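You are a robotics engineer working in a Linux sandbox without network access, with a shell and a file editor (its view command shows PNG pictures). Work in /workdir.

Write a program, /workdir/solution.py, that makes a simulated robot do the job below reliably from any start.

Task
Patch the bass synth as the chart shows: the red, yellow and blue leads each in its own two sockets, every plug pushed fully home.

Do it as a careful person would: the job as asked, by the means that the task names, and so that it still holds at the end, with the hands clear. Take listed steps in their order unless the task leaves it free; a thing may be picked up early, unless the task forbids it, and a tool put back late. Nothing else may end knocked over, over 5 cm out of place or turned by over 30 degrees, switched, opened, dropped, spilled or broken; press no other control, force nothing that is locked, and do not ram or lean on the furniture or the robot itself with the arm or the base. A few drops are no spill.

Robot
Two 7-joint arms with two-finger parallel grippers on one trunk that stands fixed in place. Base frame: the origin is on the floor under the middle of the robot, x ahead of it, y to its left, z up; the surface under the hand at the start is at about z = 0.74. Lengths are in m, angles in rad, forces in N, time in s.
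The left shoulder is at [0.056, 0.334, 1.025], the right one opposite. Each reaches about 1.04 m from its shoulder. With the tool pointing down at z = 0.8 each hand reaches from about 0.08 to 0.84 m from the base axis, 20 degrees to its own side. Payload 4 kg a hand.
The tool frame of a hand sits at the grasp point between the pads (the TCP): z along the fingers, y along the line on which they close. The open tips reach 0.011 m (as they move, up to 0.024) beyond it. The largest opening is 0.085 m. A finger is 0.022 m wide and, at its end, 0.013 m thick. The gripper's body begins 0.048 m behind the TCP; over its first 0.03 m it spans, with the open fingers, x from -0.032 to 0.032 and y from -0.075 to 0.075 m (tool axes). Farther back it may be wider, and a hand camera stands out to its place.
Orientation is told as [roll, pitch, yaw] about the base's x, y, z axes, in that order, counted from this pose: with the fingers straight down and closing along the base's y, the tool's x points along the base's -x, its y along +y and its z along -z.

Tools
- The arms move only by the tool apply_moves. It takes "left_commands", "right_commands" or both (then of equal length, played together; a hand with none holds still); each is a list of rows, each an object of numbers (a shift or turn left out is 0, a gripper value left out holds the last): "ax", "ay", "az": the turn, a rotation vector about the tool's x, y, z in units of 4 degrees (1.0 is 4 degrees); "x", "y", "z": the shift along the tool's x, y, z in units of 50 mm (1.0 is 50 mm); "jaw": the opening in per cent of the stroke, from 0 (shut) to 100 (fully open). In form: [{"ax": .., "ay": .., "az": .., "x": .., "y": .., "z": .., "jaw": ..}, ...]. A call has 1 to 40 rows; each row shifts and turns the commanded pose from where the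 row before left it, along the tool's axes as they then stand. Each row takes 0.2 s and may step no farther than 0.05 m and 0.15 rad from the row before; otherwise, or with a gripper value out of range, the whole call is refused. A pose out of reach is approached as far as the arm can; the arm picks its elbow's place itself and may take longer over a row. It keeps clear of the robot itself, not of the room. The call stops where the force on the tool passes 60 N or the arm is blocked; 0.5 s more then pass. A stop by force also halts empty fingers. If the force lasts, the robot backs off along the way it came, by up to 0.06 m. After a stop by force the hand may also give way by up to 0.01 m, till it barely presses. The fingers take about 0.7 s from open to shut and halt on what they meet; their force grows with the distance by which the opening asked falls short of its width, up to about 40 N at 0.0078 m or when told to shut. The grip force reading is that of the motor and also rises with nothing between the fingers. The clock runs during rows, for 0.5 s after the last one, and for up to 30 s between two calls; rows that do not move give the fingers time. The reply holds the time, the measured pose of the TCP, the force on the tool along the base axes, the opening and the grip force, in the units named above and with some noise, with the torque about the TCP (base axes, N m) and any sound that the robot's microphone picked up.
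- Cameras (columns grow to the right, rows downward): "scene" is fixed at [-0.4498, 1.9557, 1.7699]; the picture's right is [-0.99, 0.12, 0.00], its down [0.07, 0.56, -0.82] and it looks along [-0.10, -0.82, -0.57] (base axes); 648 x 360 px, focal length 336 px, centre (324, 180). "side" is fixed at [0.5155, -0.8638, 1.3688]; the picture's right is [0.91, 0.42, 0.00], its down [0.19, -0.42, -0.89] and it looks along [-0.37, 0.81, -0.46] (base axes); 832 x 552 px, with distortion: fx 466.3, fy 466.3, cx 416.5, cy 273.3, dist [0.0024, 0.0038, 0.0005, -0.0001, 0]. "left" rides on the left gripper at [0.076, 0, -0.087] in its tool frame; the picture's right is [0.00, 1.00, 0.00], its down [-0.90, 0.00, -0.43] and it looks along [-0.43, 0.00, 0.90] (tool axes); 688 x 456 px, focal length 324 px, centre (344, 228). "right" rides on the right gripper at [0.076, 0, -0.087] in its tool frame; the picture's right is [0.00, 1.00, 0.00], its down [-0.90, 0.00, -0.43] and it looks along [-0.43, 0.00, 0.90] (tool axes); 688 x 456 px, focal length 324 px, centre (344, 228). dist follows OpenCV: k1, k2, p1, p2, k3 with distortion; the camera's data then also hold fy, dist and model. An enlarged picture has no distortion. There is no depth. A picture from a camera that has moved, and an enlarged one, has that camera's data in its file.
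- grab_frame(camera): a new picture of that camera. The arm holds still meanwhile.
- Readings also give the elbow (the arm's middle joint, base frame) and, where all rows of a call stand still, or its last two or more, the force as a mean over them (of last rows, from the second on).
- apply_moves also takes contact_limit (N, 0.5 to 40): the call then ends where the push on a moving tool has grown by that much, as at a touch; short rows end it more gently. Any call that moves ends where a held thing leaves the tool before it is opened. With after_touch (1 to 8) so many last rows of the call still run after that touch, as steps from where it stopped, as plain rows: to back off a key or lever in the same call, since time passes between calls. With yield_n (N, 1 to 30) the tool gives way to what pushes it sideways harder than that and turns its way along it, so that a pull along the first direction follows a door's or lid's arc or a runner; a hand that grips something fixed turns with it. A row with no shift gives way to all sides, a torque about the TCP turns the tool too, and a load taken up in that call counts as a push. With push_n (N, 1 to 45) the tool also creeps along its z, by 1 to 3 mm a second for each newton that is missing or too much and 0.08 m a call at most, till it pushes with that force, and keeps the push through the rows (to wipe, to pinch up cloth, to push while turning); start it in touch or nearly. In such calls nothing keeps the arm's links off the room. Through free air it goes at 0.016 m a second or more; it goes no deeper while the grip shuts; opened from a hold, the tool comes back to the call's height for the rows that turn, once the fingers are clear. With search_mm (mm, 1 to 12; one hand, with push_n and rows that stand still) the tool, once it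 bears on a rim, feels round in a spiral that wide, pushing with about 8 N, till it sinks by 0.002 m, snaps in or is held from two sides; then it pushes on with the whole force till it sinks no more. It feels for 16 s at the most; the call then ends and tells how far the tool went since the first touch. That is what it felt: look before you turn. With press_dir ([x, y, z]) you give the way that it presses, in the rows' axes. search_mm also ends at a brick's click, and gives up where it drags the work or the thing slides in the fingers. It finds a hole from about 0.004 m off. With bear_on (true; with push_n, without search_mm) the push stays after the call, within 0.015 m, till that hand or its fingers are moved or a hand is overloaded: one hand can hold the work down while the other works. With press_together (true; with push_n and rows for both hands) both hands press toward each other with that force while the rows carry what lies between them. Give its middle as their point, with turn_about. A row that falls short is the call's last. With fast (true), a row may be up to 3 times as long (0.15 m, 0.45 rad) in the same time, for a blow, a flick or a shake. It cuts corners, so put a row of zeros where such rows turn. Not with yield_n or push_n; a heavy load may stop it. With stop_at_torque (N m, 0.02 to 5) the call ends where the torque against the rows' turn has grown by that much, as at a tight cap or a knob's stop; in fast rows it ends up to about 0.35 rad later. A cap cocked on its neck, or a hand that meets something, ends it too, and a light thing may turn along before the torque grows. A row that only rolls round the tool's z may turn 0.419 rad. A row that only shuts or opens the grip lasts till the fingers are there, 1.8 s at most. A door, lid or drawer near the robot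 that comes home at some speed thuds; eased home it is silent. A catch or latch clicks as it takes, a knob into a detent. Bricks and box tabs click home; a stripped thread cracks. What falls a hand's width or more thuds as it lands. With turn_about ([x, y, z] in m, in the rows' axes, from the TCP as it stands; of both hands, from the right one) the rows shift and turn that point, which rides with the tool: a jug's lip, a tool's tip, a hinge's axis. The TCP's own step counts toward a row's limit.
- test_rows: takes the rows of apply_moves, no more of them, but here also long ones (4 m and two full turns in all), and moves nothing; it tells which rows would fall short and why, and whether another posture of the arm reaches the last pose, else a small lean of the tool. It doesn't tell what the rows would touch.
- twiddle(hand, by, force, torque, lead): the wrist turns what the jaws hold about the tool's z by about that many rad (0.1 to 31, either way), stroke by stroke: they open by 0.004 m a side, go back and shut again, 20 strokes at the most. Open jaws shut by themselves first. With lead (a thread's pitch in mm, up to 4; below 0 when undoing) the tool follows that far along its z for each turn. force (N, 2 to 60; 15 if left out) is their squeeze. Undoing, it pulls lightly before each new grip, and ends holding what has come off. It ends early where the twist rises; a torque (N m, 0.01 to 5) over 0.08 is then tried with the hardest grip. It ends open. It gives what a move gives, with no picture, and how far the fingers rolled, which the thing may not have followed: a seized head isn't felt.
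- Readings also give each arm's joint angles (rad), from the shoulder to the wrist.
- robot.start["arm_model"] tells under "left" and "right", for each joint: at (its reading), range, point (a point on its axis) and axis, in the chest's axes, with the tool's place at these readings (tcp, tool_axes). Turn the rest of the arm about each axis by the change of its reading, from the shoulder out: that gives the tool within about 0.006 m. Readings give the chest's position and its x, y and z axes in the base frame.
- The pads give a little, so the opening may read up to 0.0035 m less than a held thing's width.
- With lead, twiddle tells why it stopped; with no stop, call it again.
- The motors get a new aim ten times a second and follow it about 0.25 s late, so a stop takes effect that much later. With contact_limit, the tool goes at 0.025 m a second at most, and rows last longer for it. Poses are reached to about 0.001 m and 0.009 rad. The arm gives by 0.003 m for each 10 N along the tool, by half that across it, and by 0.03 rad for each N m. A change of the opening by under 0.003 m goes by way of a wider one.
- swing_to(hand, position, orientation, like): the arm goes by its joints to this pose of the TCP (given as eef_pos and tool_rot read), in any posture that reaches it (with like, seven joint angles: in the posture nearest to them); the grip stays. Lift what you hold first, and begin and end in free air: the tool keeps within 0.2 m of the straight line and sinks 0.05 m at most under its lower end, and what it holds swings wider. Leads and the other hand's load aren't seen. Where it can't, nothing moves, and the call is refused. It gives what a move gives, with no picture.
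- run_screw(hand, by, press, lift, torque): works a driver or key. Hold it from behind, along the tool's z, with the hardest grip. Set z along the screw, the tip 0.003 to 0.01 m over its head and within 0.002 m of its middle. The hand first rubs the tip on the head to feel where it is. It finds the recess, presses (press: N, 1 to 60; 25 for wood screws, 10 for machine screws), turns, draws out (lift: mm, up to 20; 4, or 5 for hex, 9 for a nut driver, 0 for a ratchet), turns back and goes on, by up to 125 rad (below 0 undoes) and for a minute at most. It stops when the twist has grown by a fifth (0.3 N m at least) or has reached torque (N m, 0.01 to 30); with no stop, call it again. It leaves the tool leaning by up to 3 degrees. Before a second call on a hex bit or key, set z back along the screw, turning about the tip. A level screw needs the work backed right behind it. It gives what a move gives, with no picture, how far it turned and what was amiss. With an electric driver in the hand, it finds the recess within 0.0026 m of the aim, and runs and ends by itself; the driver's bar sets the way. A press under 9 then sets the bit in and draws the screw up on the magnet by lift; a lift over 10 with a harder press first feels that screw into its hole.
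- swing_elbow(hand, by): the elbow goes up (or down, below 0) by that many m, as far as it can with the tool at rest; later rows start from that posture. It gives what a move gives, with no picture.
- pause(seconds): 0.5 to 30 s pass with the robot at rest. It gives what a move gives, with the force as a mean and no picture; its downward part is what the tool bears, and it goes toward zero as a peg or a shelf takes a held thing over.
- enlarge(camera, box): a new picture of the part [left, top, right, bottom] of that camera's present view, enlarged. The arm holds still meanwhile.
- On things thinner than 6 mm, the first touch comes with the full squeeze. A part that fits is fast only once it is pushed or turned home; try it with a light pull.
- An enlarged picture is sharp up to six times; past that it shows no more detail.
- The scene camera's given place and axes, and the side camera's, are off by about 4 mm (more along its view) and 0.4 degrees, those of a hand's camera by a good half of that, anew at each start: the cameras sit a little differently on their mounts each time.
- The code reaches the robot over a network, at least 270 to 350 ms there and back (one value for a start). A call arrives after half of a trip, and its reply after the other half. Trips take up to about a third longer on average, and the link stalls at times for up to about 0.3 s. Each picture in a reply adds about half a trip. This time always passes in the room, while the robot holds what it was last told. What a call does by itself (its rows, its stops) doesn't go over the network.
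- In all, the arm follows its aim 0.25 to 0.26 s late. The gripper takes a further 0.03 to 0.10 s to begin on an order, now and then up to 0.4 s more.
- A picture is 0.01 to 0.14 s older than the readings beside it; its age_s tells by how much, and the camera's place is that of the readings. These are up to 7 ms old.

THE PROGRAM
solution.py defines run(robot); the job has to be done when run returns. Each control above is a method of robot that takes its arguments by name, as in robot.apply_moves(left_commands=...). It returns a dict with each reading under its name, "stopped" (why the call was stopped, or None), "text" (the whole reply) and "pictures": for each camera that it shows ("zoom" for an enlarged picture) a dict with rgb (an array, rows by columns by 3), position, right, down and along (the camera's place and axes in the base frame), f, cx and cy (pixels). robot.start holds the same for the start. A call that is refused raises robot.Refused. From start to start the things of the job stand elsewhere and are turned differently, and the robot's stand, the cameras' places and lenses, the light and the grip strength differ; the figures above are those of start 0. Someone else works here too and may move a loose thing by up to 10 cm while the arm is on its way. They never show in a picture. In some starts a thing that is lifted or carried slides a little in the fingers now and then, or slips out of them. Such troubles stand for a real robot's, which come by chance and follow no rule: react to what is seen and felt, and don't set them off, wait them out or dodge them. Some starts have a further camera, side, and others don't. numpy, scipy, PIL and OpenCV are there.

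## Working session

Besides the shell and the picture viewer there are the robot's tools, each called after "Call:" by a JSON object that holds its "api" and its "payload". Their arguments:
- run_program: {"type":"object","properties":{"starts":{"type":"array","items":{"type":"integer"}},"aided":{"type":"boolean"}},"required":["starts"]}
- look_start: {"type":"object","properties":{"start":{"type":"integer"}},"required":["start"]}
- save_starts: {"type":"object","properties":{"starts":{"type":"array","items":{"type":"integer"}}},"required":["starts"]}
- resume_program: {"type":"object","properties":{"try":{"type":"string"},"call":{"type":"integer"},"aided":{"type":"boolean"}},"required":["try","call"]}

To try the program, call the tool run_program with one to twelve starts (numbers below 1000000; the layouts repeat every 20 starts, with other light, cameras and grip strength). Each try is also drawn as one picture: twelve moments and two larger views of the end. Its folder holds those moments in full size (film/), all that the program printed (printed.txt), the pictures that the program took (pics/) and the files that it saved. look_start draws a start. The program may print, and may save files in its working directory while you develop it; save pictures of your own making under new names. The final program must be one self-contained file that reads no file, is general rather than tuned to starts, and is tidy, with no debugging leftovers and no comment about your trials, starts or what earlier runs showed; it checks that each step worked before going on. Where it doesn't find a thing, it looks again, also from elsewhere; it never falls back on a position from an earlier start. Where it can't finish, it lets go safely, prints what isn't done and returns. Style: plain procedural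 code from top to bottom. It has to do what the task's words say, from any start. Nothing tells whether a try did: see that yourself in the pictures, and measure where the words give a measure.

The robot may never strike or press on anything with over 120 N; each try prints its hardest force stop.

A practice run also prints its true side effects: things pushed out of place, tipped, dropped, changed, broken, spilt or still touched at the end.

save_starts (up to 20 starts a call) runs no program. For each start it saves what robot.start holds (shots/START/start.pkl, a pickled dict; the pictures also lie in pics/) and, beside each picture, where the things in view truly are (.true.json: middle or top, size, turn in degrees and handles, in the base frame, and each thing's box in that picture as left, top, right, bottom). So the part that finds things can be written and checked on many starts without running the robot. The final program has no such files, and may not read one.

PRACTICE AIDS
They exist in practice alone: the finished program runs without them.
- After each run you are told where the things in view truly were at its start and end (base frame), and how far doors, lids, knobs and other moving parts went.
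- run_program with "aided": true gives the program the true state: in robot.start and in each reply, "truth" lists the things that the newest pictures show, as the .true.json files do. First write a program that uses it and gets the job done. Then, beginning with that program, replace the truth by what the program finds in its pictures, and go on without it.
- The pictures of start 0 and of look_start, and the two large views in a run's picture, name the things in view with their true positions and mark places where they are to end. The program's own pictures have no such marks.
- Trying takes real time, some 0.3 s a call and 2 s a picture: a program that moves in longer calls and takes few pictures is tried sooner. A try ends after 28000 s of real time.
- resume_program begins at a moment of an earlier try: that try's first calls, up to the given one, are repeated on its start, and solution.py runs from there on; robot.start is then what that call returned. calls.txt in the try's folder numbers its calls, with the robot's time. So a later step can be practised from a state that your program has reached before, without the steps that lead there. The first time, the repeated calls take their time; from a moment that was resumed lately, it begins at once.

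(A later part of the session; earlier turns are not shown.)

```bash
cd /workdir && sed -n 379,710p dev/core.py
```

```text
# ---------------------------------------------------------------- moving

def pose(cell, hand):
    turn = Rot.from_euler('xyz', cell.reading[hand + '_tool_rot']).as_matrix()
    return np.array(cell.reading[hand + '_eef_pos']), turn @ TOOL_DOWN


def force(cell, hand):
    return np.array(cell.reading[hand + '_ft_force'])


def heard(cell, sound):
    return any(line.startswith('heard') and sound in line for line in cell.reading['text'].split('\n'))


def distance(start, goal, lever=0.12):
    """How far apart two poses are, with a turn counted at this lever."""
    return max(np.linalg.norm(start[0] - goal[0]), lever * angle_between(start[1], goal[1]))


def between(start, goal, share):
    turn = Rot.from_matrix(start[1].T @ goal[1]).as_rotvec()
    return start[0] + (goal[0] - start[0]) * share, start[1] @ Rot.from_rotvec(turn * share).as_matrix()


def rows_through(poses):
    rows = []
    for (here, axes), (there, next_axes) in zip(poses, poses[1:]):
        shift = axes.T @ (there - here) / 0.05
        turn = Rot.from_matrix(axes.T @ next_axes).as_rotvec(degrees=True) / 4
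        rows.append({key: float(value) for key, value in zip(('x', 'y', 'z', 'ax', 'ay', 'az'), [*shift, *turn])})
    return rows


def play(cell, rows, **options):
    """Plays the rows of one or both hands; tells whether they all ran."""
    for first in range(0, len(next(iter(rows.values()))), 40):
        commands = {hand + '_commands': hand_rows[first:first + 40] for hand, hand_rows in rows.items()}
        cell.reading = cell.robot.apply_moves(**commands, **options)
        trace_move(cell, rows)  #DEV
        if cell.reading['stopped']:
            return False
    return True


def holding(cell, hand):
    return 0.008 < cell.reading[hand + '_opening'] < 0.0165


def near_cables(cell, poses):
    return any(position[2] < 0.99 and np.linalg.norm((position - hole(cell, socket))[:2]) < 0.13
               for position, _ in poses for socket in cell.seated)


def travel(cell, goals, step, **options):
    """Takes the hands straight toward their goal poses, with a soft start and end; tells whether nothing stopped them."""
    starts = {hand: pose(cell, hand) for hand in goals}
    length = max(distance(starts[hand], goals[hand], 0.3) for hand in goals)
    shares = 0.5 - 0.5 * np.cos(np.linspace(0, np.pi, int(length / step) + 3))
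    rows = {hand: rows_through([between(starts[hand], goals[hand], s) for s in shares]) for hand in goals}
    return play(cell, rows, **options)


def glide(cell, goals, step=0.025, slack=0.005, wary=False):
    """Takes the hands to their goal poses, feeling their way near cables; where they meet something, they go back."""
    starts = {hand: pose(cell, hand) for hand in goals}
    wary = wary or near_cables(cell, [between(starts[hand], goals[hand], s) for hand in goals for s in (0, 0.5, 1)])
    for _ in range(2):
        for hand in goals:
            if cell.reading[hand + '_elbow'][2] < 1.0:
                cell.reading = cell.robot.swing_elbow(hand=hand, by=0.12)
                trace_move(cell, [hand])  #DEV
        free = travel(cell, goals, step, **({'contact_limit': TOUCH} if wary else {}))
        if not all(holding(cell, hand) for hand in goals if hand in cell.held):
            raise Setback('a plug has slipped out of the fingers')
        if not free or any(np.linalg.norm(force(cell, hand)) > 2 * TOUCH for hand in goals):
            travel(cell, starts, step, contact_limit=2 * TOUCH)
            raise Setback('something is in the way')
        if all(distance(pose(cell, hand), goals[hand]) < slack for hand in goals):
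            return
    raise Setback('a pose was not reached')


def rise(cell, hands, height):
    """Takes those of these hands straight up that are lower than this."""
    poses = {hand: pose(cell, hand) for hand in hands}
    goals = {hand: (np.append(position[:2], height), axes)
             for hand, (position, axes) in poses.items() if position[2] < height - 0.01}
    if goals:
        glide(cell, goals, 0.015, wary=True)


def settle(cell, hand, goal):
    """Works off what is left between the hand and its goal pose."""
    for _ in range(4):
        if distance(pose(cell, hand), goal) > 0.0007:
            glide(cell, {hand: goal})


def shift(cell, hand, by, step=0.002, **options):
    """Shifts a hand evenly; tells whether it went all the way."""
    position, axes = pose(cell, hand)
    shares = np.linspace(0, 1, int(np.linalg.norm(by) / step) + 2)
    return play(cell, {hand: rows_through([(position + by * s, axes) for s in shares])}, **options)


def set_jaw(cell, hand, opening):
    play(cell, {hand: [{'jaw': opening}]})


def in_reach(cell, hand, poses):
    reply = cell.robot.test_rows(**{hand + '_commands': rows_through([pose(cell, hand)] + poses)})
    trace('  reach', reply['text'][:200])  #DEV
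    return 'short' not in reply['text']


def outward(hand, azimuth):
    """The level direction at this angle from the robot's side of the table toward the hand's own side."""
    return np.array([-np.cos(azimuth), SIDE[hand] * np.sin(azimuth), 0.0])


def leaning(hand, azimuth, lean):
    """Tool axes for a hand that leans outward from its fingertips, with its camera on the inner side."""
    z = -outward(hand, azimuth) * np.sin(lean) - UP * np.cos(lean)
    x = -outward(hand, azimuth) * np.cos(lean) + UP * np.sin(lean)
    return np.column_stack([x, np.cross(z, x), z])


def viewing(cell, hand, target, azimuth, tilt, distance):
    """The pose from which the hand's camera looks at target, tilted so far from straight down."""
    eye, along = cell.camera[hand]['eye'], cell.camera[hand]['axes'][:, 2]
    axes = leaning(hand, azimuth, tilt - np.arctan2(along[0], along[2]))
    return target - axes @ (eye + along * distance), axes


def home_pose(cell, hand):
    return viewing(cell, hand, np.array([0.42, 0.22 * SIDE[hand], TABLE]), np.pi / 2, np.radians(20), 0.44)


def swing_home(cell, hand):
    position, axes = home_pose(cell, hand)
    turn = Rot.from_matrix(axes @ TOOL_DOWN).as_euler('xyz')
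    cell.reading = cell.robot.swing_to(hand=hand, position=position.tolist(), orientation=turn.tolist(), like=ELBOW_OUT)
    trace_move(cell, [hand])  #DEV
    cell.posture[hand] = np.array(cell.reading[hand + '_joint angles'])


def back_out(cell, hand):
    """Takes an empty hand back and up; where a cable has caught on it, it first draws farther back."""
    for _ in range(4):
        position, axes = pose(cell, hand)
        clear = position - 0.04 * axes[:, 2]
        if position[2] > 0.98 or travel(cell, {hand: (np.append(clear[:2], 1.0), axes)}, 0.02, contact_limit=TOUCH):
            return
        for goal in (position, position - 0.05 * axes[:, 2]):
            travel(cell, {hand: (goal, axes)}, 0.02, contact_limit=TOUCH)
    raise Setback('a hand is caught')


def go_home(cell, hand):
    """Takes an empty hand up and out to where it overlooks its half of the table."""
    back_out(cell, hand)
    goal = home_pose(cell, hand)
    try:
        if distance(pose(cell, hand), goal) > 0.01:
            glide(cell, {hand: goal}, 0.03)
    except Setback:
        swing_home(cell, hand)
    if np.abs(cell.reading[hand + '_joint angles'] - cell.posture[hand]).max() > 0.45:
        swing_home(cell, hand)


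def look(cell, hand, target=None, zoom=2.0):
    """A view from a hand's camera, enlarged about the target if there is one."""
    if target is None:
        picture = cell.robot.grab_frame(camera=hand)['pictures'][hand]
    else:
        position, axes = pose(cell, hand)
        size = np.array(cell.camera[hand]['rgb'].shape[1::-1])
        corner = np.clip(project(cell.camera[hand], (target - position) @ axes) - size / zoom / 2, 0, size - size / zoom)
        box = [int(v) for v in (*corner, *(corner + size / zoom))]
        picture = cell.robot.enlarge(camera=hand, box=box)['pictures']['zoom']
    trace_picture(cell, hand, picture)  #DEV
    return make_view(picture, cell.mount[hand], cell.grey[hand])


# ---------------------------------------------------------------- choosing poses

def hole(cell, socket):
    return on_synth(cell.synth, GRID[socket])


def obstacles(cell, seated):
    """Points on the synth, its knobs, the chart behind it and the plugs in these sockets."""
    x, y = np.meshgrid(np.linspace(-CASE[0], CASE[0], 58), np.linspace(-CASE[1], CASE[1], 27))
    top = on_synth(cell.synth, np.column_stack([x.ravel(), y.ravel()]))
    rim = top[(np.abs(x).ravel() == CASE[0]) | (np.abs(y).ravel() == CASE[1])]
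    turns = np.linspace(0, 2 * np.pi, 8, endpoint=False)
    circle = np.column_stack([np.cos(turns), np.sin(turns)])
    knobs = on_synth(cell.synth, (KNOBS[:, None] + 0.012 * circle).reshape(-1, 2)) + 0.016 * UP
    y, z = (v.ravel() for v in np.meshgrid(np.arange(-0.3, 0.3, 0.015), np.arange(0.06, 0.27, 0.015)))
    chart = np.column_stack([top[:, 0].max() + 0.6 * z, cell.synth[1] + y, TABLE + z])
    plugs = [on_synth(cell.synth, GRID[socket] + RADIUS * circle) + height * UP
             for socket in seated for height in np.arange(0.008, 0.09, 0.008)]
    return np.vstack([top, rim - 0.018 * UP, rim - 0.036 * UP, knobs, chart] + plugs)


def clearance(goal, points, boxes=HAND_BOXES):
    """The least distance between the hand at this pose and the points; below 0 where they are inside it."""
    local = (points - goal[0]) @ goal[1]
    local = local[np.abs(local + [0, 0, 0.1]).max(1) < 0.2]
    gap = np.abs(local[:, None] - boxes.mean(1)) - (boxes[:, 1] - boxes[:, 0]) / 2
    return np.min(np.linalg.norm(np.maximum(gap, 0), axis=2) + np.minimum(gap.max(2), 0), initial=0.1)


def strain(hand, goal):
    """How awkward a pose is for the arm: 0 if easy, over 1 if hardly in reach."""
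    wrist = goal[0] - WRIST * goal[1][:, 2]
    reach = np.linalg.norm(wrist - [0.056, 0.334 * SIDE[hand], 1.025])
    return max(0, 0.32 - reach) / 0.06 + 4 * (reach < 0.25) + max(0, reach - 0.66) / 0.06 + max(0, 0.21 - wrist[0]) / 0.06


def crowding(room):
    """The cost of so little room."""
    return 10.0 if room < 0.001 else max(0, 0.012 - room) / 0.008


def cable_crowding(cell, goal, seated):
    """The cost of coming close to the cables that rise from these sockets, and of reaching through their arches."""
    heights = np.arange(0.02, 0.15, 0.03)[:, None] * UP
    stems = np.reshape([hole(cell, socket) + heights[:4] for socket in seated], (-1, 3))
    arches = np.reshape([on_synth(cell.synth, place) + heights for pair in cell.chart.values() if set(pair) <= set(seated)
                         for place in np.linspace(*GRID[pair], 7)], (-1, 3))
    return max(0, 0.03 - clearance(goal, stems)) / 0.02 + 4 * (clearance(goal, arches) < 0)


def hand_crowding(cell, hand, goal):
    """The cost of coming close to the other hand."""
    position, axes = pose(cell, OTHER[hand])
    return crowding(clearance(goal, position + HAND_POINTS @ axes.T) - 0.035)


def grasps(cell, hand, plug, seated, leads):
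    """Ways to take hold of a plug as (cost, pose), best first; those at a wide or negative angle only serve to carry it."""
    points = obstacles(cell, seated)
    found = []
    for azimuth, (angle, cost) in itertools.product(np.radians(np.arange(-20, 141, 10)), GRASP_COSTS.items()):
        level = leaning(hand, azimuth, 0)[:, 1]
        y = unit(level - plug[1] * (level @ plug[1]))
        z = plug[1] * np.cos(np.radians(angle)) + np.cross(y, plug[1]) * np.sin(np.radians(angle))
        axes = np.column_stack([np.cross(y, z), y, z])
        if y @ level < 0.8 or z[2] > (0.1 if plug[0, 2] > TABLE + 0.14 else -0.3):
            continue
        lowest = plug[0, 2] - 0.011 * abs(axes[2, 0]) - 0.025 * abs(axes[2, 1]) - TABLE
        depth = max(GRIP_DEPTH, 0.024 + lowest / min(z[2], -0.1))
        goal, behind = (plug[0] - z * depth, axes), (plug[0] - z * 0.17, axes)
        if depth > 0.029 or (goal[0] + HAND_POINTS[HAND_POINTS[:, 2] < -0.012] @ axes.T)[:, 2].min() < TABLE + 0.008:
            continue
        cost += (crowding(clearance(goal, points)) + min(1.5, crowding(clearance(goal, leads, HAND_BOXES[:1]) + 0.006))
                 + cable_crowding(cell, goal, seated) + hand_crowding(cell, hand, goal) + hand_crowding(cell, hand, behind)
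                 + strain(hand, goal) + strain(hand, behind) / 2 + 2 * max(0, z[2] + 0.3)
                 + 0.3 * (azimuth - np.pi / 2) ** 2 + 3 * (1 - y @ level) + 20 * max(0, abs(plug[0, 1] - cell.synth[1]) - 0.3))
        found.append((cost, goal))
    return sorted((way for way in found if way[0] < 8), key=lambda way: way[0])


def upright(hand, grip, tip, azimuth):
    """The pose in which a plug, held as grip tells in the tool's axes, stands on its tip at this point."""
    axes = leaning(hand, azimuth, GRIP_ANGLE)
    axes = Rot.align_vectors([-UP], [axes @ grip[1]])[0].as_matrix() @ axes
    return tip + MIDDLE * UP - axes @ grip[0], axes


def grip_angle(grip):
    return np.arctan2(-grip[1, 0], grip[1, 2])


def stroke(grip):
    """How deep a plug held like this can be put in: home, or far enough to be gripped afresh, or not at all."""
    room = MIDDLE - np.max((HAND_POINTS - grip[0]) @ grip[1]) - 0.001
    if room < STARTED or grip_angle(grip) < np.radians(43) or abs(grip[0, 0]) > 0.012 or not 0.004 < grip[0, 2] < 0.029:
        return 0.0
    return SHANK if room > SHANK and grip_angle(grip) < np.radians(65) and abs(grip[0, 0]) < 0.007 else STARTED


def approaches(cell, hand, grip, socket, seated):
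    """The sides from which a hand can bring its plug into a socket as (cost, azimuth), best first."""
    points = obstacles(cell, seated)
    points = points[(points[:, 2] > cell.synth[2] + 0.005) & (np.linalg.norm(points - hole(cell, socket), axis=1) < 0.25)]
    found, on_the_way = [], 0
    for azimuth in np.radians(np.arange(110, -26, -5)):
        goal = upright(hand, grip, hole(cell, socket) - stroke(grip) * UP, azimuth)
        on_the_way = max(on_the_way, strain(hand, (goal[0] + 0.12 * UP, goal[1]))) if azimuth < np.pi / 2 else 0
        failures = sum(place == socket and abs(side - azimuth) < 0.15 for place, side in cell.failed)
        cost = (crowding(clearance(goal, points) + 0.002) + cable_crowding(cell, goal, seated)
                + strain(hand, goal) + on_the_way + 0.3 * (azimuth - np.radians(75)) ** 2)
        if cost < 8:
            found.append((cost + 0.5 * failures, azimuth))
    return sorted(found)


def nominal_grip():
    return np.array([[0, 0, GRIP_DEPTH], [-np.sin(GRIP_ANGLE), 0, np.cos(GRIP_ANGLE)]])


def best_turns(cell, sockets, seated):
    """Which hand serves which of a lead's sockets, and in what order: (cost, [(hand, socket), ...])."""
    options = []
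    left, right = sorted(sockets, key=lambda socket: GRID[socket, 0])
    pairs = [(left, right), (right, left)] if GRID[left, 0] == GRID[right, 0] else [(left, right)]
    for pair in pairs:
        for turns in itertools.permutations(zip(SIDE, pair)):
            first = approaches(cell, turns[0][0], nominal_grip(), turns[0][1], seated)
            second = approaches(cell, turns[1][0], nominal_grip(), turns[1][1], [*seated, turns[0][1]])
            if first and second:
                options.append((first[0][0] + second[0][0] - 0.1 * first[0][1], turns))
    return min(options, default=(30.0, None))


def lead_order(cell):
    """The order of the leads that leaves the hands most room."""
    costs = {}
    for count in range(3):
        for done in itertools.combinations(COLOURS, count):
            for colour in set(COLOURS) - set(done):
                seated = [socket for other in done for socket in cell.chart[other]]
                costs[frozenset(done), colour] = best_turns(cell, cell.chart[colour], seated)[0]
    trace('order costs', {(''.join(c[0] for c in k[0]), k[1]): round(v, 2) for k, v in costs.items()})  #DEV
    return min(itertools.permutations(COLOURS), key=lambda order: sum(costs[frozenset(order[:k]), order[k]] for k in range(3)))


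# ---------------------------------------------------------------- looking round
```

```bash
cd /workdir && sed -n 710,1003p dev/core.py
```

```text
# ---------------------------------------------------------------- looking round

def lookouts(cell, hand):
    """Takes an empty hand to one place after another that overlooks the table, and gives the view from each."""
    go_home(cell, hand)
    yield look(cell, hand)
    for x, y, azimuth, tilt in ((0.52, 0.02, 70, 25), (0.34, 0.10, 95, 5), (0.50, 0.36, 80, 0)):
        try:
            target = np.array([x, y * SIDE[hand], TABLE])
            glide(cell, {hand: viewing(cell, hand, target, np.radians(azimuth), np.radians(tilt), 0.44)}, slack=0.04)
        except Setback:
            continue
        yield look(cell, hand)
    go_home(cell, hand)


def note_synth(cell, view):
    """Takes the synth's pose from a view if it has moved; tells whether the view shows it."""
    known, found = fit_synth(view, cell.synth, cell.seated, 4), search_synth(view, cell.seated)
    nuts = [0 if synth is None else len(spot_nuts(view, synth, cell.seated)[0]) for synth in (known, found)]
    if nuts[1] > nuts[0] and np.linalg.norm((found - cell.synth)[:2]) > 0.004:
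        trace('synth', found, (found - cell.synth) * 1000, nuts)  #DEV
        cell.synth = np.array([found[0], found[1], cell.synth[2], found[3]])
    return any(nuts)


def find_synth(cell):
    """Looks for the synth from where the hands are, then from elsewhere with those that are free."""
    free = [hand for hand in ('right', 'left') if hand not in cell.held]
    views = itertools.chain((look(cell, hand) for hand in ('right', 'left')), *[lookouts(cell, hand) for hand in free])
    found = any(note_synth(cell, view) for view in views)
    for hand in free:
        go_home(cell, hand)
    return found


def calibrate(cell, hand):
    """Finds how a hand's camera sits on its mount, from three views of the sockets."""
    sights = []
    for azimuth, tilt in ((88, 32), (70, -8), (35, 12)):
        target = on_synth(cell.synth, GRID.mean(0))
        position, axes = viewing(cell, hand, target, np.radians(azimuth), np.radians(tilt), 0.27)
        glide(cell, {hand: (position - 0.03 * axes[:, 0], axes)}, slack=0.04)
        view = look(cell, hand, target)
        synth = fit_synth(view, cell.synth, least=6)
        synth = search_synth(view) if synth is None else synth
        if synth is None:
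            raise Setback('the sockets are not in view')
        sights.append((view['picture'], spot_nuts(view, synth)))

    def errors(v):
        seen = [nut_errors(make_view(picture, v[:6]), v[6:], nuts) / 0.15 for picture, nuts in sights]
        return np.concatenate(seen + [v[:3] / 0.003, v[3:6] / 0.004])

    fit = least_squares(errors, np.append(np.zeros(6), synth), loss='soft_l1', x_scale=0.001)
    trace('calib', hand, fit.x[:6] * 1000, fit.x[6:] * 1000, 'rms', 0.15 * fit.fun.std(), [len(s[1][0]) for s in sights])  #DEV
    if 0.15 * fit.fun.std() > 0.5 or np.abs(fit.x[:3]).max() > 0.015:
        raise Setback('the views of the synth disagree')
    cell.mount[hand], cell.synth = fit.x[:6], fit.x[6:]


def find_chart(cell, hand):
    for azimuth, tilt, aside in ((15, 42, 0.0), (25, 38, 0.06), (10, 42, -0.07)):
        target = np.array([cell.synth[0] + 0.2, cell.synth[1] + aside, TABLE + 0.11])
        try:
            glide(cell, {hand: viewing(cell, hand, target, np.radians(azimuth), np.radians(tilt), 0.42)}, slack=0.04)
        except Setback:
            continue
        cell.chart = read_chart(look(cell, hand, target, 1.7))
        if cell.chart:
            return
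    raise Setback('the chart could not be read')


def note_leads(cell, view):
    """Remembers where on the table the view shows each colour."""
    x, y = np.meshgrid(np.arange(0.15, cell.synth[0] + 0.1, 0.002), np.arange(-0.48, 0.48, 0.002) + cell.synth[1])
    places = np.dstack([x, y, np.full_like(x, TABLE + 0.004)])
    for colour in COLOURS:
        seen = sample(tint(view, colour), view, places) > 1
        cell.leads[colour] = np.vstack([cell.leads[colour], places[seen]])


def other_leads(cell, colour):
    return np.vstack([cell.leads[other] for other in COLOURS if other != colour])


def easiest_plug(cell, colour):
    """The loose plug of a colour that is easiest to take, and the hand for it."""
    cell.leads = {name: np.zeros((0, 3)) for name in COLOURS}
    for hand in SIDE:
        go_home(cell, hand)
    plugs = []
    tours = [[look(cell, hand) for hand in SIDE]]
    for views in itertools.chain(tours, ([view] for hand in SIDE for view in lookouts(cell, hand))):
        for view in views:
            note_synth(cell, view)
            note_leads(cell, view)
            plugs += lying_plugs(view, colour, cell.synth)
        options = [(way[0] + 4 * max(0, 0.9 - score), hand, plug) for score, plug in plugs for hand in SIDE
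                   if all(np.linalg.norm(plug[0] - place) > 0.02 for place in cell.mistaken)
                   for way in grasps(cell, hand, plug, cell.seated, other_leads(cell, colour))[:1]]
        trace('plugs', colour, [(round(s, 2), p) for s, p in plugs], 'options', [(round(c, 2), h, p[0]) for c, h, p in options])  #DEV
        if options:
            return min(options, key=lambda option: option[0])[1:]
    cell.mistaken.clear()
    raise Setback(f'no {colour} plug can be reached')


# ---------------------------------------------------------------- taking hold

def in_world(cell, hand, grip):
    position, axes = pose(cell, hand)
    return np.array([position + axes @ grip[0], axes @ grip[1]])


def in_tool(cell, hand, plug):
    position, axes = pose(cell, hand)
    return np.array([plug[0] - position, plug[1]]) @ axes


def sight_plug(cell, hand, colour, guess, axes):
    """Measures a plug from two places behind the grip with these axes."""
    points = obstacles(cell, cell.seated)
    stands = []
    for aside, up in itertools.product((-0.1, -0.05, 0, 0.05, 0.1), (0, 0.06)):
        goal = (guess[0] + axes @ [up - 0.054, aside, -0.165], axes)
        cost = (20 * aside ** 2 + 3 * up + strain(hand, goal) + crowding(clearance(goal, points) - 0.025)
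                + cable_crowding(cell, goal, cell.seated) + hand_crowding(cell, hand, goal))
        if cost < 10:
            stands.append((cost, goal))
    pairs = [(a[0] + b[0], a[1], b[1]) for a, b in itertools.combinations(stands, 2) if distance(a[1], b[1]) > 0.075]
    if not pairs:
        return None
    views = []
    for goal in sorted(min(pairs, key=lambda pair: pair[0])[1:], key=lambda goal: distance(goal, pose(cell, hand))):
        glide(cell, {hand: goal}, slack=0.03)
        views.append(tinted(look(cell, hand, guess[0], 1.8), colour, 0.24))
    others = [in_world(cell, h, grip)[0] for h, grip in cell.held.items()]
    plug = plug_in_space(views, guess, others + [hole(cell, socket) + 0.02 * UP for socket in cell.seated])
    trace_fit(cell, 'sight', views, plug, guess)  #DEV
    return plug


def choose_grasp(cell, hand, colour, plug):
    for _, goal in grasps(cell, hand, plug, cell.seated, other_leads(cell, colour))[:8]:
        if in_reach(cell, hand, [(goal[0] - 0.12 * goal[1][:, 2], goal[1]), goal]):
            return goal
    raise Setback(f'the {colour} plug is out of reach')


def close_on(cell, hand, colour, plug, goal):
    """Closes the fingers on a plug, unless a last look shows that it has moved; tells whether it is held."""
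    position, axes = goal
    glide(cell, {hand: (position - 0.11 * axes[:, 2], axes)}, slack=0.02)
    glide(cell, {hand: (position - 0.04 * axes[:, 2], axes)})
    view = tinted(look(cell, hand, plug[0], 3.0), colour, 0.16)
    now = fit_plug([view], plug, stiffness=np.array([np.eye(3) / 0.002, np.eye(3) / 0.05]))
    trace_fit(cell, 'last look', [view], now, plug)  #DEV
    if agreement([view], now) < 0.55 or np.linalg.norm(now[0] - plug[0]) > 0.003:
        return False
    position = position + axes[:, 1] * ((now[0] - plug[0]) @ axes[:, 1])
    spare = 0.003 if (plug[0] - position) @ axes[:, 2] > GRIP_DEPTH + 0.001 else 0.0
    glide(cell, {hand: (position - 0.03 * axes[:, 2], axes)})
    if not (shift(cell, hand, 0.02 * axes[:, 2], 0.004, contact_limit=4)
            and shift(cell, hand, position + spare * axes[:, 2] - pose(cell, hand)[0], contact_limit=3)):
        shift(cell, hand, -0.0005 * axes[:, 2])
    trace('  short', (position - pose(cell, hand)[0]) @ axes * 1000)  #DEV
    if (position - pose(cell, hand)[0]) @ axes[:, 2] < 0.005:
        grip = in_tool(cell, hand, now) * [1, 0, 1]
        set_jaw(cell, hand, 0)
        if holding(cell, hand):
            cell.held[hand] = np.array([grip[0], unit(grip[1])])
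            return True
        set_jaw(cell, hand, OPEN)
    shift(cell, hand, -0.05 * axes[:, 2], 0.01)
    return False


def take(cell, hand, colour, guess):
    """Takes hold of the plug that is about where guess tells."""
    set_jaw(cell, hand, OPEN)
    misses = 0
    for _ in range(5):
        plug = sight_plug(cell, hand, colour, guess, choose_grasp(cell, hand, colour, guess)[1])
        if plug is None:
            misses += 1
            if misses == 2:
                break
            continue
        well_seen = np.linalg.norm(plug[0] - guess[0]) < 0.06 and plug[1] @ guess[1] > 0.8
        if well_seen and close_on(cell, hand, colour, plug, choose_grasp(cell, hand, colour, plug)):
            return
        guess = plug
    cell.mistaken.append(guess[0])
    raise Setback(f'the {colour} plug could not be taken')


def measure_grip(cell, hand, colour, view=None, tip_height=None):
    """Sees how the plug sits in the fingers now; tells whether it can be put into a socket like that."""
    if not stroke(cell.held[hand]):
        return False
    axes = pose(cell, hand)[1]
    expected = in_world(cell, hand, cell.held[hand])
    view = tinted(view or look(cell, hand, expected[0], 3.0), colour, 0.12)
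    sight = unit(expected[0] - view['eye'])
    across = np.cross(axes[:, 1], sight)
    trials = np.array([[expected[0] + across * slide + sight * depth, Rot.from_rotvec(axes[:, 1] * turn).apply(expected[1])]
                       for slide in np.arange(-0.012, 0.0121, 0.001) for depth in np.arange(-0.012, 0.0121, 0.004)
                       for turn in np.radians(np.arange(-28, 45, 4))])
    trials = trials[trials[:, 1] @ across * np.sign(across @ axes[:, 0]) < -0.13]
    change = np.linalg.norm(trials - expected, axis=2) @ [3.0, 0.25]
    plug = trials[np.argmax(agreement([view], trials, 0.0008) - change)]
    stiffness = np.array([np.diag([400.0, 1000, 400]) @ axes.T, np.diag([5.0, 100, 5]) @ axes.T])
    if tip_height is not None:
        expected[0, 2] = tip_height + MIDDLE
        stiffness[0] = np.diag([200.0, 200, 10000])
    plug = fit_plug([view], plug, expected, stiffness)
    trace_fit(cell, 'grip', [view], plug, expected, hand)  #DEV
    if agreement([view], plug) < 0.55:
        return False
    cell.held[hand] = in_tool(cell, hand, plug)
    return stroke(cell.held[hand]) > 0


def let_go(cell, hand):
    set_jaw(cell, hand, OPEN)
    cell.held.pop(hand, None)
    cell.unfit.discard(hand)
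    shift(cell, hand, -0.04 * pose(cell, hand)[1][:, 2], 0.005, contact_limit=5)


def station(cell):
    """The place over the table in front of the synth where a lead is taken in both hands."""
    return np.array([np.clip(cell.synth[0] - 0.18, 0.37, 0.46), 0.0, TABLE])


def carrying(hand, grip, slant):
    """Tool axes with which a held plug's tip points about so far outward from straight down."""
    return leaning(hand, np.pi / 2, np.clip(grip_angle(grip) - slant, -0.5, 0.6))


def hanging_from(plug):
    """About where the other plug of a lead hangs from this one."""
    return np.array([plug[0] - 0.085 * unit(plug[1] * [1, 1, 0]) - (0.29 + 0.09 * plug[1, 2]) * UP, -UP])


def lifted_pose(cell, hand):
    """The pose in which a hand lets the lead's other plug hang over the station."""
    axes = carrying(hand, cell.held[hand], np.radians(45))
    below = hanging_from(cell.held[hand] @ axes.T)[0]
    return station(cell) + [0, 0.13 * SIDE[hand], 0.17 - below[2]], axes


def side_by_side(cell):
    """Brings the hands that hold plugs next to each other over the station."""
    rise(cell, cell.held, 0.88)
    glide(cell, {hand: upright(hand, nominal_grip(), station(cell) + [0, 0.09 * SIDE[hand], 0.15], np.pi / 2)
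                 for hand in cell.held}, 0.018)


def hand_over(cell, colour, holder):
    """Lifts a lead by the plug in one hand and takes its other plug with the free hand."""
    rise(cell, [holder], 0.95)
    glide(cell, {holder: lifted_pose(cell, holder)}, 0.012, wary=True)
    cell.reading = cell.robot.pause(seconds=5)
    trace_hang(cell, holder)  #DEV
    if not holding(cell, holder):
        raise Setback(f'the {colour} plug has slipped out of the fingers')
    take(cell, OTHER[holder], colour, hanging_from(in_world(cell, holder, cell.held[holder])))


def give_up_grip(cell, hand):
    """Lets one of two held plugs hang again, so that it can be taken afresh."""
    holder = OTHER[hand]
    axes = leaning(hand, np.pi / 2, GRIP_ANGLE)
    glide(cell, {holder: lifted_pose(cell, holder), hand: (station(cell) + [0, 0.02 * SIDE[hand], 0.175], axes)}, 0.018)
    let_go(cell, hand)
    glide(cell, {hand: (pose(cell, hand)[0] - 0.1 * axes[:, 2], axes)})


def put_down(cell, colour):
    """Lowers the held plugs until they touch, and lets go of them."""
    if cell.held and colour not in cell.seated.values():
        side_by_side(cell)
        glide(cell, {hand: (station(cell) + [-0.02, 0.13 * SIDE[hand], 0.08], carrying(hand, grip, np.pi / 2))
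                     for hand, grip in cell.held.items()}, 0.015, 0.03)
    for hand in list(cell.held):
        shift(cell, hand, (TABLE + 0.028 - pose(cell, hand)[0][2]) * UP, 0.005, contact_limit=3)
        let_go(cell, hand)
        go_home(cell, hand)


# ---------------------------------------------------------------- plugging in
```

```bash
cd /workdir && sed -n 1003,1349p dev/core.py; cat dev/hook.py; cat dev/build.sh; cat dev/resume.sh; cat dev/sum.sh; cat dev/brief.sh; cat dev/seg.sh; cat /tmp/x_pull.py
```

```text
# ---------------------------------------------------------------- plugging in

def tip_of(cell, hand):
    middle, axis = in_world(cell, hand, cell.held[hand])
    return middle + MIDDLE * axis


def depth_in(cell, hand):
    """How far the tip of a held plug is below the sockets' mouths."""
    return cell.synth[2] - tip_of(cell, hand)[2]


def look_at_socket(cell, hand, colour, socket, tip_height=None):
    """Measures the synth and the held plug in one picture, so that the camera's own errors cancel."""
    view = look(cell, hand, hole(cell, socket) + 0.045 * UP, 1.6)
    clear = depth_in(cell, hand) < -0.025
    synth = fit_synth(view, cell.synth, [*cell.seated] + [socket] * (not clear), 2)
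    trace('  synth', None if synth is None else (synth - cell.synth) * 1000, spot_nuts(view, cell.synth, cell.seated)[0])  #DEV
    if synth is not None:
        cell.synth = synth
    elif clear:
        raise Setback('the sockets are not where they were')
    if not measure_grip(cell, hand, colour, view, tip_height):
        cell.unfit.add(hand)
        raise Setback(f'the {colour} plug has slid in the fingers')


def find_opening(cell, hand, colour, socket, azimuth):
    """Lines the plug up over the socket and lets its tip in, trying again beside it where it meets the rim."""
    for height in (0.035, 0.008):
        glide(cell, {hand: upright(hand, cell.held[hand], hole(cell, socket) + height * UP, azimuth)}, 0.012)
        look_at_socket(cell, hand, colour, socket)
    back = outward(hand, azimuth)
    for along, aside in ((0, 0), (0, 0), (1.5, 0), (-1.5, 0), (0, 1.3), (0, -1.3), (3, 0), (-3, 0)):
        aim = hole(cell, socket) + 0.001 * (along * back + aside * np.cross(UP, back))
        settle(cell, hand, upright(hand, cell.held[hand], aim + 0.005 * UP, azimuth))
        trace_tip(cell, hand, socket)  #DEV
        shift(cell, hand, -0.019 * UP, contact_limit=7)
        depth = depth_in(cell, hand)
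        trace('  probe depth', depth * 1000, force(cell, hand))  #DEV
        if depth > 0.007 or not holding(cell, hand):
            return
        try:
            look_at_socket(cell, hand, colour, socket, cell.synth[2] if depth < 0.004 else None)
        finally:
            shift(cell, hand, (0.007 + max(depth, 0)) * UP)
    cell.unfit.add(hand)
    raise Setback(f'the {colour} plug does not go into {NAMES[socket]}')


def relax(cell, hand):
    """Gives way until the hand neither pushes nor pulls."""
    for _ in range(6):
        if np.linalg.norm(force(cell, hand)) < 2.0:
            return
        shift(cell, hand, force(cell, hand) * [0.0002, 0.0002, 0.00035], 0.004)


def push_home(cell, hand):
    """Pushes the plug down, giving way sideways, until it goes no farther; tells whether it snapped in."""
    snapped = False
    for _ in range(16):
        left = SHANK - depth_in(cell, hand)
        if force(cell, hand)[2] > (17 if snapped else 30) or left < -0.008 or not holding(cell, hand):
            break
        give = np.clip(force(cell, hand) * [1, 1, 0] * 0.00015, -0.001, 0.001)
        shift(cell, hand, give - (0.002 if snapped else max(0.003, left / 2)) * UP, contact_limit=20)
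        snapped = snapped or heard(cell, 'snap')
        trace('  push', depth_in(cell, hand) * 1000, force(cell, hand), snapped)  #DEV
    return snapped


def standing_out(cell, view, colour, socket):
    """How far short of home the plug in a socket stands, as the view shows it; None if it shows none."""
    synth = fit_synth(view, cell.synth, [*cell.seated, socket], 2)
    home = np.array([on_synth(cell.synth if synth is None else synth, GRID[socket]) + (MIDDLE - SHANK) * UP, -UP])
    view = tinted(view, colour, (home[0] - view['eye']) @ view['axes'][:, 2])
    trials = np.array([[home[0] + height * UP, -UP] for height in np.arange(-0.002, 0.027, 0.001)])
    stiffness = np.array([np.diag([10000.0, 10000, 0]), np.eye(3) * 100])
    plug = fit_plug([view], trials[np.argmax(agreement([view], trials, 0.0008))], home, stiffness)
    trace_fit(cell, 'seated ' + NAMES[socket], [view], plug, home)  #DEV
    return plug[0, 2] - home[0, 2] if agreement([view], plug) > 0.55 else None


def finish_plug(cell, hand, colour, socket):
    """Pushes the held plug home if the grip allows that, lets go of it and looks how it stands."""
    snapped = stroke(cell.held[hand]) == SHANK and push_home(cell, hand)
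    relax(cell, hand)
    let_go(cell, hand)
    height = standing_out(cell, look(cell, hand, hole(cell, socket) + 0.03 * UP, 1.6), colour, socket)
    if snapped or height is not None:
        cell.seated[socket] = colour
        if height is None or height > (0.0015 if snapped else 0.001):
            cell.doubtful.add(socket)
    go_home(cell, hand)


def way_in(cell, hand, grip, socket, seated):
    """The azimuth from which a hand can serve a socket, and the poses that lead to just over it.

    A hand that has far to turn does so more upright, which keeps its wrist away from the shoulder.
    """
    for _, azimuth in approaches(cell, hand, grip, socket, seated)[:8]:
        path = [upright(hand, grip, hole(cell, socket) + height * UP, azimuth) for height in (0.06, -stroke(grip))]
        if angle_between(pose(cell, hand)[1], path[0][1]) > 0.7:
            position, axes = between(pose(cell, hand), path[0], 0.6)
            path.insert(0, (position + 0.03 * UP, axes @ Rot.from_rotvec([0, -0.4, 0]).as_matrix()))
        if in_reach(cell, hand, path):
            trace('way in', hand, NAMES[socket], np.degrees(azimuth))  #DEV
            return azimuth, path[:-1]
    raise Setback(f'{NAMES[socket]} is out of reach')


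def plug_in(cell, hand, colour, socket):
    """Puts the plug in this hand into a socket and lets go of it."""
    rise(cell, [hand], 0.9)
    azimuth, path = way_in(cell, hand, cell.held[hand], socket, cell.seated)
    cell.failed.append((socket, azimuth))
    for goal in path:
        glide(cell, {hand: goal}, 0.015)
    find_opening(cell, hand, colour, socket, azimuth)
    cell.failed.pop()
    finish_plug(cell, hand, colour, socket)


def waiting_pose(cell, hand, socket, busy):
    """Where a hand waits with its plug, near its socket, while the other hand serves the socket busy."""
    tips = [hole(cell, busy) + 0.14 * outward(hand, azimuth) + 0.07 * UP for azimuth in np.radians(np.arange(50, 101, 10))]
    goals = [upright(hand, cell.held[hand], tip, np.pi / 2) for tip in tips]
    return min(goals, key=lambda goal: strain(hand, goal) + 3 * cable_crowding(cell, goal, cell.seated)
               + 10 * np.linalg.norm(goal[0] - hole(cell, socket)))


def plug_in_first(cell, colour):
    """Carries both plugs of a lead to the synth and puts one of them in."""
    turns = best_turns(cell, cell.chart[colour], list(cell.seated))[1]
    if turns is None:
        raise Setback(f'there is no room at the sockets of the {colour} lead')
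    (hand, socket), (waiter, later) = turns
    path = way_in(cell, hand, cell.held[hand], socket, cell.seated)[1]
    glide(cell, {hand: path[0], waiter: waiting_pose(cell, waiter, later, socket)}, 0.015)
    plug_in(cell, hand, colour, socket)


def visit(cell, colour, socket):
    """Brings a free hand up to the plug in a socket: (hand, its pose for the grip, the plug or None)."""
    if not cell.held:
        find_synth(cell)
    others = [other for other in cell.seated if other != socket]
    costs = [(way[0], hand) for hand in SIDE if hand not in cell.held
             for way in approaches(cell, hand, nominal_grip(), socket, others)[:1]]
    if not costs:
        raise Setback(f'there is no room at {NAMES[socket]}')
    hand = min(costs)[1]
    set_jaw(cell, hand, OPEN)
    azimuth, path = way_in(cell, hand, nominal_grip(), socket, others)
    cell.failed.append((socket, azimuth))
    position, axes = upright(hand, nominal_grip(), hole(cell, socket) - 0.02 * UP, azimuth)
    for goal in [(p + 0.05 * UP, a) for p, a in path[:-1]] + [(position - back * axes[:, 2], axes) for back in (0.11, 0.05)]:
        glide(cell, {hand: goal})
    view = look(cell, hand, hole(cell, socket) + 0.03 * UP, 1.6)
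    synth = fit_synth(view, cell.synth, cell.seated, 2)
    cell.synth = cell.synth if synth is None else synth
    height = standing_out(cell, view, colour, socket)
    if height is None:
        if socket in spot_nuts(view, cell.synth, others)[0]:
            del cell.seated[socket]
            cell.doubtful.discard(socket)
        raise Setback(f'no plug is seen in {NAMES[socket]}')
    cell.failed.pop()
    tip = hole(cell, socket) + (height - SHANK) * UP
    return hand, upright(hand, nominal_grip(), tip, azimuth), np.array([tip + MIDDLE * UP, -UP])


def push_again(cell, colour, socket):
    """Looks closely at a plug that may not be home, and pushes it in if it is not."""
    hand, goal, plug = visit(cell, colour, socket)
    if plug[0, 2] - cell.synth[2] < MIDDLE - SHANK + 0.001:
        cell.doubtful.discard(socket)
        go_home(cell, hand)
    elif close_on(cell, hand, colour, plug, goal):
        cell.doubtful.discard(socket)
        finish_plug(cell, hand, colour, socket)


def unplug(cell, colour, socket):
    """Draws a plug out again, so that its lead can be taken afresh in both hands."""
    hand, goal, plug = visit(cell, colour, socket)
    if not close_on(cell, hand, colour, plug, goal):
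        raise Setback(f'the plug in {NAMES[socket]} could not be gripped')
    cell.doubtful.add(socket)
    if not shift(cell, hand, 0.05 * UP, contact_limit=30):
        relax(cell, hand)
        let_go(cell, hand)
        raise Setback(f'the plug in {NAMES[socket]} does not come out')
    del cell.seated[socket]
    cell.doubtful.discard(socket)
    rise(cell, cell.held, 0.95)


# ---------------------------------------------------------------- the job

def is_done(cell, colour):
    return all(socket in cell.seated and socket not in cell.doubtful for socket in cell.chart[colour])


def next_step(cell, colour):
    """Takes the next step toward having this lead home in its sockets."""
    filled = [socket for socket in cell.chart[colour] if socket in cell.seated]
    empty = [socket for socket in cell.chart[colour] if socket not in cell.seated]
    hands = list(cell.held)
    if len(hands) == 2:
        side_by_side(cell)
        unfit = [hand for hand in hands if hand in cell.unfit or not measure_grip(cell, hand, colour)]
        if unfit:
            give_up_grip(cell, unfit[0])
        else:
            plug_in_first(cell, colour)
    elif cell.doubtful.intersection(filled):
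        push_again(cell, colour, min(cell.doubtful.intersection(filled)))
    elif filled and hands and hands[0] not in cell.unfit:
        plug_in(cell, hands[0], colour, empty[0])
    elif filled:
        unplug(cell, colour, filled[0])
    elif hands:
        hand_over(cell, colour, hands[0])
    else:
        hand, plug = easiest_plug(cell, colour)
        take(cell, hand, colour, plug)


def recover(cell, colour, setbacks):
    """Notes which plugs are still held and clears the free hands away; after several setbacks, lays the lead down."""
    for hand in SIDE:
        relax(cell, hand)
        if hand in cell.held and not holding(cell, hand):
            let_go(cell, hand)
    for hand in SIDE:
        if hand not in cell.held:
            go_home(cell, hand)
    if setbacks % 3 == 0:
        put_down(cell, colour)
    if len(cell.held) == 2:
        side_by_side(cell)
    find_synth(cell)


def withdraw(cell):
    """Lets go of what is still held and clears both hands away, as far as that can be done."""
    for hand in SIDE:
        try:
            if hand in cell.held:
                let_go(cell, hand)
            go_home(cell, hand)
        except (Setback, cell.robot.Refused) as setback:
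            print(f'{hand} hand: {setback}')


def patch(cell, colour):
    """Works on one lead until both its plugs are home, or leaves it lying."""
    setbacks, troubled = 0, False
    for _ in range(60):
        try:
            if troubled:
                troubled = False
                recover(cell, colour, setbacks)
            if is_done(cell, colour) or setbacks >= 15 or cell.reading['time'] > TIME_LIMIT:
                break
            trace_state(cell, colour)  #DEV
            next_step(cell, colour)
        except (Setback, cell.robot.Refused) as setback:
            print(f'{colour} lead: {setback}')
            trace('SETBACK', colour, setback)  #DEV
            setbacks, troubled = setbacks + 1, True
    try:
        put_down(cell, colour)
    except (Setback, cell.robot.Refused) as setback:
        print(f'{colour} lead: {setback}')
    withdraw(cell)


def review(cell):
    """Looks over the plugs from both sides, and marks those that are not seen to be home."""
    cell.doubtful.update(cell.seated)
    for hand, azimuth in (('right', 80), ('left', 80), ('right', 50), ('left', 50)):
        if not cell.doubtful:
            return
        target = on_synth(cell.synth, GRID.mean(0)) + 0.02 * UP
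        try:
            glide(cell, {hand: viewing(cell, hand, target, np.radians(azimuth), np.radians(38), 0.33)}, slack=0.04)
            view = look(cell, hand, target, 2.6)
            for socket in list(cell.doubtful):
                height = standing_out(cell, view, cell.seated[socket], socket)
                if height is not None and height < 0.002:
                    cell.doubtful.discard(socket)
        except (Setback, cell.robot.Refused) as setback:
            print(f'{hand} hand: {setback}')
        withdraw(cell)


def get_ready(cell):
    """Brings the hands up, finds the synth, sets the cameras right and reads the chart."""
    if not cell.posture:
        glide(cell, {hand: (np.array([0.42, 0.3 * SIDE[hand], 1.12]), pose(cell, hand)[1]) for hand in SIDE}, 0.03)
    for hand in SIDE:
        swing_home(cell, hand)
    if not find_synth(cell):
        raise Setback('the synth was not found')
    for hand in ('right', 'left'):
        calibrate(cell, hand)
        if hand == 'left':
            find_chart(cell, hand)
        go_home(cell, hand)


def run(robot):
    cell = SimpleNamespace(
        robot=robot, reading=robot.start, camera={}, grey={}, mount={}, posture={},
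        synth=np.array([0, 0, NUT_TOP, 0]), chart=None, leads={},
        held={}, unfit=set(),  # The plug in each hand, in tool axes, and the hands that hold theirs badly.
        seated={}, doubtful=set(),  # The colour in each socket, and the sockets whose plug may not be home.
        mistaken=[], failed=[])  # Places where no plug could be taken, and ways to a socket that did not work.
    for hand in SIDE:
        position, axes = pose(cell, hand)
        view = make_view(robot.start['pictures'][hand])
        cell.camera[hand] = dict(view, eye=(view['eye'] - position) @ axes, axes=axes.T @ view['axes'])
        cell.mount[hand], cell.grey[hand] = np.zeros(6), table_grey(view)
    for _ in range(4):
        try:
            get_ready(cell)
            break
        except (Setback, robot.Refused) as setback:
            print(setback)
            trace('SETBACK', setback)  #DEV
    else:
        print('Not done: no lead is patched.')
        return
    order = lead_order(cell)
    trace('chart', cell.chart, order)  #DEV
    for _ in range(3):
        for colour in order:
            patch(cell, colour)
        review(cell)
        if all(is_done(cell, colour) for colour in COLOURS):
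            print('All three leads are patched.')
            return
    print('Not done:', ', '.join(f'the {colour} lead' for colour in COLOURS if not is_done(cell, colour)))


# ======================= dev hooks
import sys, pickle, time
np.set_printoptions(precision=4, suppress=True, linewidth=220)
LOG = open('log.txt', 'w', buffering=1)
DEV = SimpleNamespace(n=0, truth=[], cell=None, calls=0)
def _fmt(a):
    if isinstance(a, (float, np.floating)): return f'{a:.3f}'
    if isinstance(a, np.ndarray): return str(np.round(a, 4 if np.abs(a).max(initial=0) < 1.5 else 1).tolist())
    if isinstance(a, (list, tuple)): return '(' + ', '.join(_fmt(b) for b in a) + ')'
    if isinstance(a, dict): return '{' + ', '.join(f'{k}: {_fmt(b)}' for k, b in a.items()) + '}'
    return str(a)
def trace(*a):
    print(*[_fmt(b) for b in a], file=LOG)
def trace_move(cell, rows):
    r = cell.reading; DEV.cell = cell
    f = sys._getframe(1); names = []
    while f and len(names) < 4:
        names.append(f.f_code.co_name); f = f.f_back
    extra = [l for l in r['text'].split('\n') if l and not l.startswith(('left', 'right', 'chest', 'time', 'stopped'))]
    print(f"~{r['time']:.1f} #{cell.robot.calls} {'<'.join(names[1:])}", *[f"{h[0].upper()} {r[h + '_eef_pos']} F{r[h + '_ft_force']} o{r[h + '_opening']} q{np.round(r[h + '_joint angles'], 1).tolist()} e{r[h + '_elbow'][2]:.2f}" for h in rows], ('STOP ' + r['stopped'][:110]) if r['stopped'] else '', *extra, file=LOG)
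def trace_picture(cell, hand, picture):
    DEV.n += 1; DEV.cell = cell
    ok, png = cv2.imencode('.png', picture['rgb'][:, :, ::-1])
    d = dict({k: v for k, v in picture.items() if k != 'rgb'}, png=png, mount=cell.mount[hand], grey=cell.grey[hand], pose=pose(cell, hand), hand=hand,
             synth=cell.synth.copy(), held=dict(cell.held), seated=dict(cell.seated), truth=cell.robot.truth, caller=sys._getframe(2).f_code.co_name)
    pickle.dump(d, open(f'v{DEV.n:03d}.pkl', 'wb'))
    picture['n'] = DEV.n
    print(f'[v{DEV.n:03d} {hand} {d["caller"]}]', file=LOG)
def _true_plug(cell, centre):
    t = [t for t in cell.robot.truth if t['name'] == 'patch plug']
    return min(t, key=lambda t: np.linalg.norm(t['centre'] - centre)) if t else None
def trace_fit(cell, what, views, plug, ref=None, hand=None):
    if plug is None:
        return trace(' FIT', what, None)
    centre = plug[0] + plug[1] * (MIDDLE - 0.039); t = _true_plug(cell, centre)
    msg = [' FIT', what, agreement(views, plug), plug]
    if ref is not None: msg += ['d', np.round((plug[0] - ref[0]) * 1000, 1) + 0.0, 'deg', np.degrees(np.arccos(min(1, plug[1] @ ref[1])))]
    if t: msg += ['TRUE err', np.round((centre - t['centre']) * 1000, 1), 'tilt', np.degrees(np.arccos(abs(plug[1, 2]))), t['tilt']]
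    if hand:
        g = in_tool(cell, hand, plug); s = -g[0, 0] / g[1, 0]
        msg += ['theta', np.degrees(np.arctan2(-g[1, 0], g[1, 2])), 'slid', s * 1000, 'g', (g[0, 2] + s * g[1, 2]) * 1000, 'y', g[0, 1] * 1000]
    trace(*msg)
    for v in views:
        im = np.ascontiguousarray(v['rgb'][:, :, ::-1]).copy()
        pts, _, shown = outline(plug, v['eye'])
        for u in project(v, pts[shown]): cv2.circle(im, tuple(int(k) for k in np.round(u)), 2, (0, 255, 0), -1)
        cv2.circle(im, tuple(int(k) for k in np.round(project(v, plug[0] + plug[1] * MIDDLE))), 3, (255, 0, 255), -1)
        cv2.imwrite(f"f{v['picture']['n']:03d}.jpg", im)
def trace_tip(cell, hand, socket):
    trace('  tip-hole', (tip_of(cell, hand) - hole(cell, socket)) * 1000)
def trace_hang(cell, holder):
    if not HANG: return
    for k in range(6):
        cell.robot.grab_frame(camera='scene')
        a = in_world(cell, holder, cell.held[holder])
        trace('  hang', [(np.array(t['centre']) - a[0], t['tilt'], t['yaw']) for t in cell.robot.truth if t['name'] == 'patch plug' and t['centre'][2] > 0.76], a[1])
def trace_state(cell, colour):
    d = {k: v for k, v in vars(cell).items() if k not in ('robot', 'reading')}
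    pickle.dump(d, open(f's{cell.robot.calls:03d}.pkl', 'wb'))
    trace(f'== step #{cell.robot.calls} t={cell.reading["time"]:.0f}', colour, 'held', list(cell.held), 'unfit', list(cell.unfit), 'seated', list(cell.seated), 'doubtful', list(cell.doubtful))
HANG = False
TIME_LIMIT = 1400
class _Spy:
    def __init__(self, robot):
        self._r = robot; self.start = robot.start; self.Refused = robot.Refused; self.truth = robot.start.get('truth', []); self.calls = 0
    def __getattr__(self, name):
        def call(**kw):
            r = getattr(self._r, name)(**kw); self.calls += 1
            if r.get('pictures') and 'truth' in r: self.truth = r['truth']
            return r
        return call
_run = run
def run(robot):
    t = time.process_time()
    try:
        _run(_Spy(robot))
    finally:
        trace('END cpu', time.process_time() - t)
#!/bin/sh
# build.sh dev [extra.py] | final
cd /workdir
if [ "$1" = final ]; then grep -v '#DEV' dev/core.py > solution.py; else cat dev/core.py dev/hook.py $2 > solution.py; fi
python -m py_compile solution.py && wc -l solution.py
#!/bin/sh
# resume.sh runs/XXX call [extra.py] : builds solution.py that goes on from the saved state
cd /workdir
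python - $1 $2 <<'PY'
import sys,base64
b=base64.b64encode(open(f'{sys.argv[1]}/s{int(sys.argv[2]):03d}.pkl','rb').read()).decode()
open('/tmp/x_resume.py','w').write(f'''
def _run(robot):
    import base64
    cell = SimpleNamespace(robot=robot, reading=robot.start, **pickle.loads(base64.b64decode("{b}")))
    robot.calls = {sys.argv[2]}
    if 'left_eef_pos' not in cell.reading: cell.reading = robot.pause(seconds=0.5)
    _go_on(cell)
def _go_on(cell):
    for colour in lead_order(cell):
        patch(cell, colour)
    review(cell)
    print([c for c in COLOURS if is_done(cell, c)])
''')
PY
sh dev/build.sh dev "/tmp/x_resume.py $3"
#!/bin/sh
for r in runs/$1_start*; do echo $r $(stat -c %y $r/v001.pkl $r/log.txt | cut -c12-19) $(grep -c '^== step' $r/log.txt) steps, probes $(grep 'probe depth' $r/log.txt | awk '{printf "%.0f ", $3}'); sh dev/brief.sh $r 150 | grep -E 'SETBACK|STOP|None' | grep -v -E 'close_on<take STOP|push_home.* STOP|find_opening.* STOP' | uniq -c | head -${2:-8}; done
#!/bin/sh
# brief.sh runs/XXX : compact log
grep -E '^==|SETBACK|^END|way in|STOP|probe|seated [A-Z]|Traceback|FIT sight None' $1/log.txt | sed -E 's/\[\[[^]]*\], \[[^]]*\]\]//; s/ [LR] \[[^S]*STOP/ STOP/; s/ deg [0-9.]+ TRUE.*//' | cut -c1-${2:-170}
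#!/bin/sh
# seg.sh run pattern before after [width]
grep -m1 -B$3 -A$4 -E "$2" runs/$1/log.txt | grep -v '^  reach every' | sed -E 's/ F\[/ F[/; s/, /,/g; s/stopped in row/row/; s/the force on the tool changed by as much as was asked.*/TOUCH/' | cut -c1-${5:-230}

def _run(robot):
    cell = SimpleNamespace(robot=robot, reading=robot.pause(seconds=0.5), seated={}, held={})
    hand = 'left'
    def where():
        r = robot.grab_frame(camera='right')
        return [t['centre'] for t in r['truth'] if 'tone' in t['name']]
    for goal in ([0.59, 0.237, 0.82], [0.43, 0.13, 0.86], [0.43, 0.13, 1.0], [0.43, 0.13, 1.15]):
        by = np.array(goal) - pose(cell, hand)[0]; n = int(np.linalg.norm(by) / 0.015) + 1; out = []
        for k in range(n):
            shift(cell, hand, by / n, 0.005, contact_limit=15)
            out.append(round(float(np.linalg.norm(force(cell, hand))), 1))
        print(out, pose(cell, hand)[0], where(), cell.reading['left_opening'])
```

```bash
cd /workdir && ls runs | tail -30 && ls runs/018_start8179 | head -20 && ls runs/018_start8179/film && ls shots | head -50 && ls shots/19 shots/19/pics
```

```text
016_start8
016_start9
017_start12
017_start17
017_start20
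017_start21
017_start24
017_start25
017_start26
017_start27
017_start28
017_start29
017_start30
017_start31
018_start10203
018_start1032
018_start11220
018_start12247
018_start2053
018_start3074
018_start4095
018_start5116
018_start6137
018_start7158
018_start8179
018_start9182
019_start8179
020_start8179
021_start8179
022_start8179
calls.txt
film
film.png
pics
printed.txt
solution.py
00_0s.png
01_45s.png
02_87s.png
03_129s.png
04_188s.png
05_274s.png
06_345s.png
07_482s.png
08_662s.png
09_819s.png
10_961s.png
11_1077s.png
0
1
10
11
12
13
14
15
16
17
18
19
2
3
4
5
6
7
8
9
shots/19:
pics
start.pkl

shots/19/pics:
000_left.json
000_left.png
000_left.true.json
000_right.json
000_right.png
000_right.true.json
000_scene.json
000_scene.png
000_scene.true.json
000_side.json
000_side.png
000_side.true.json
```

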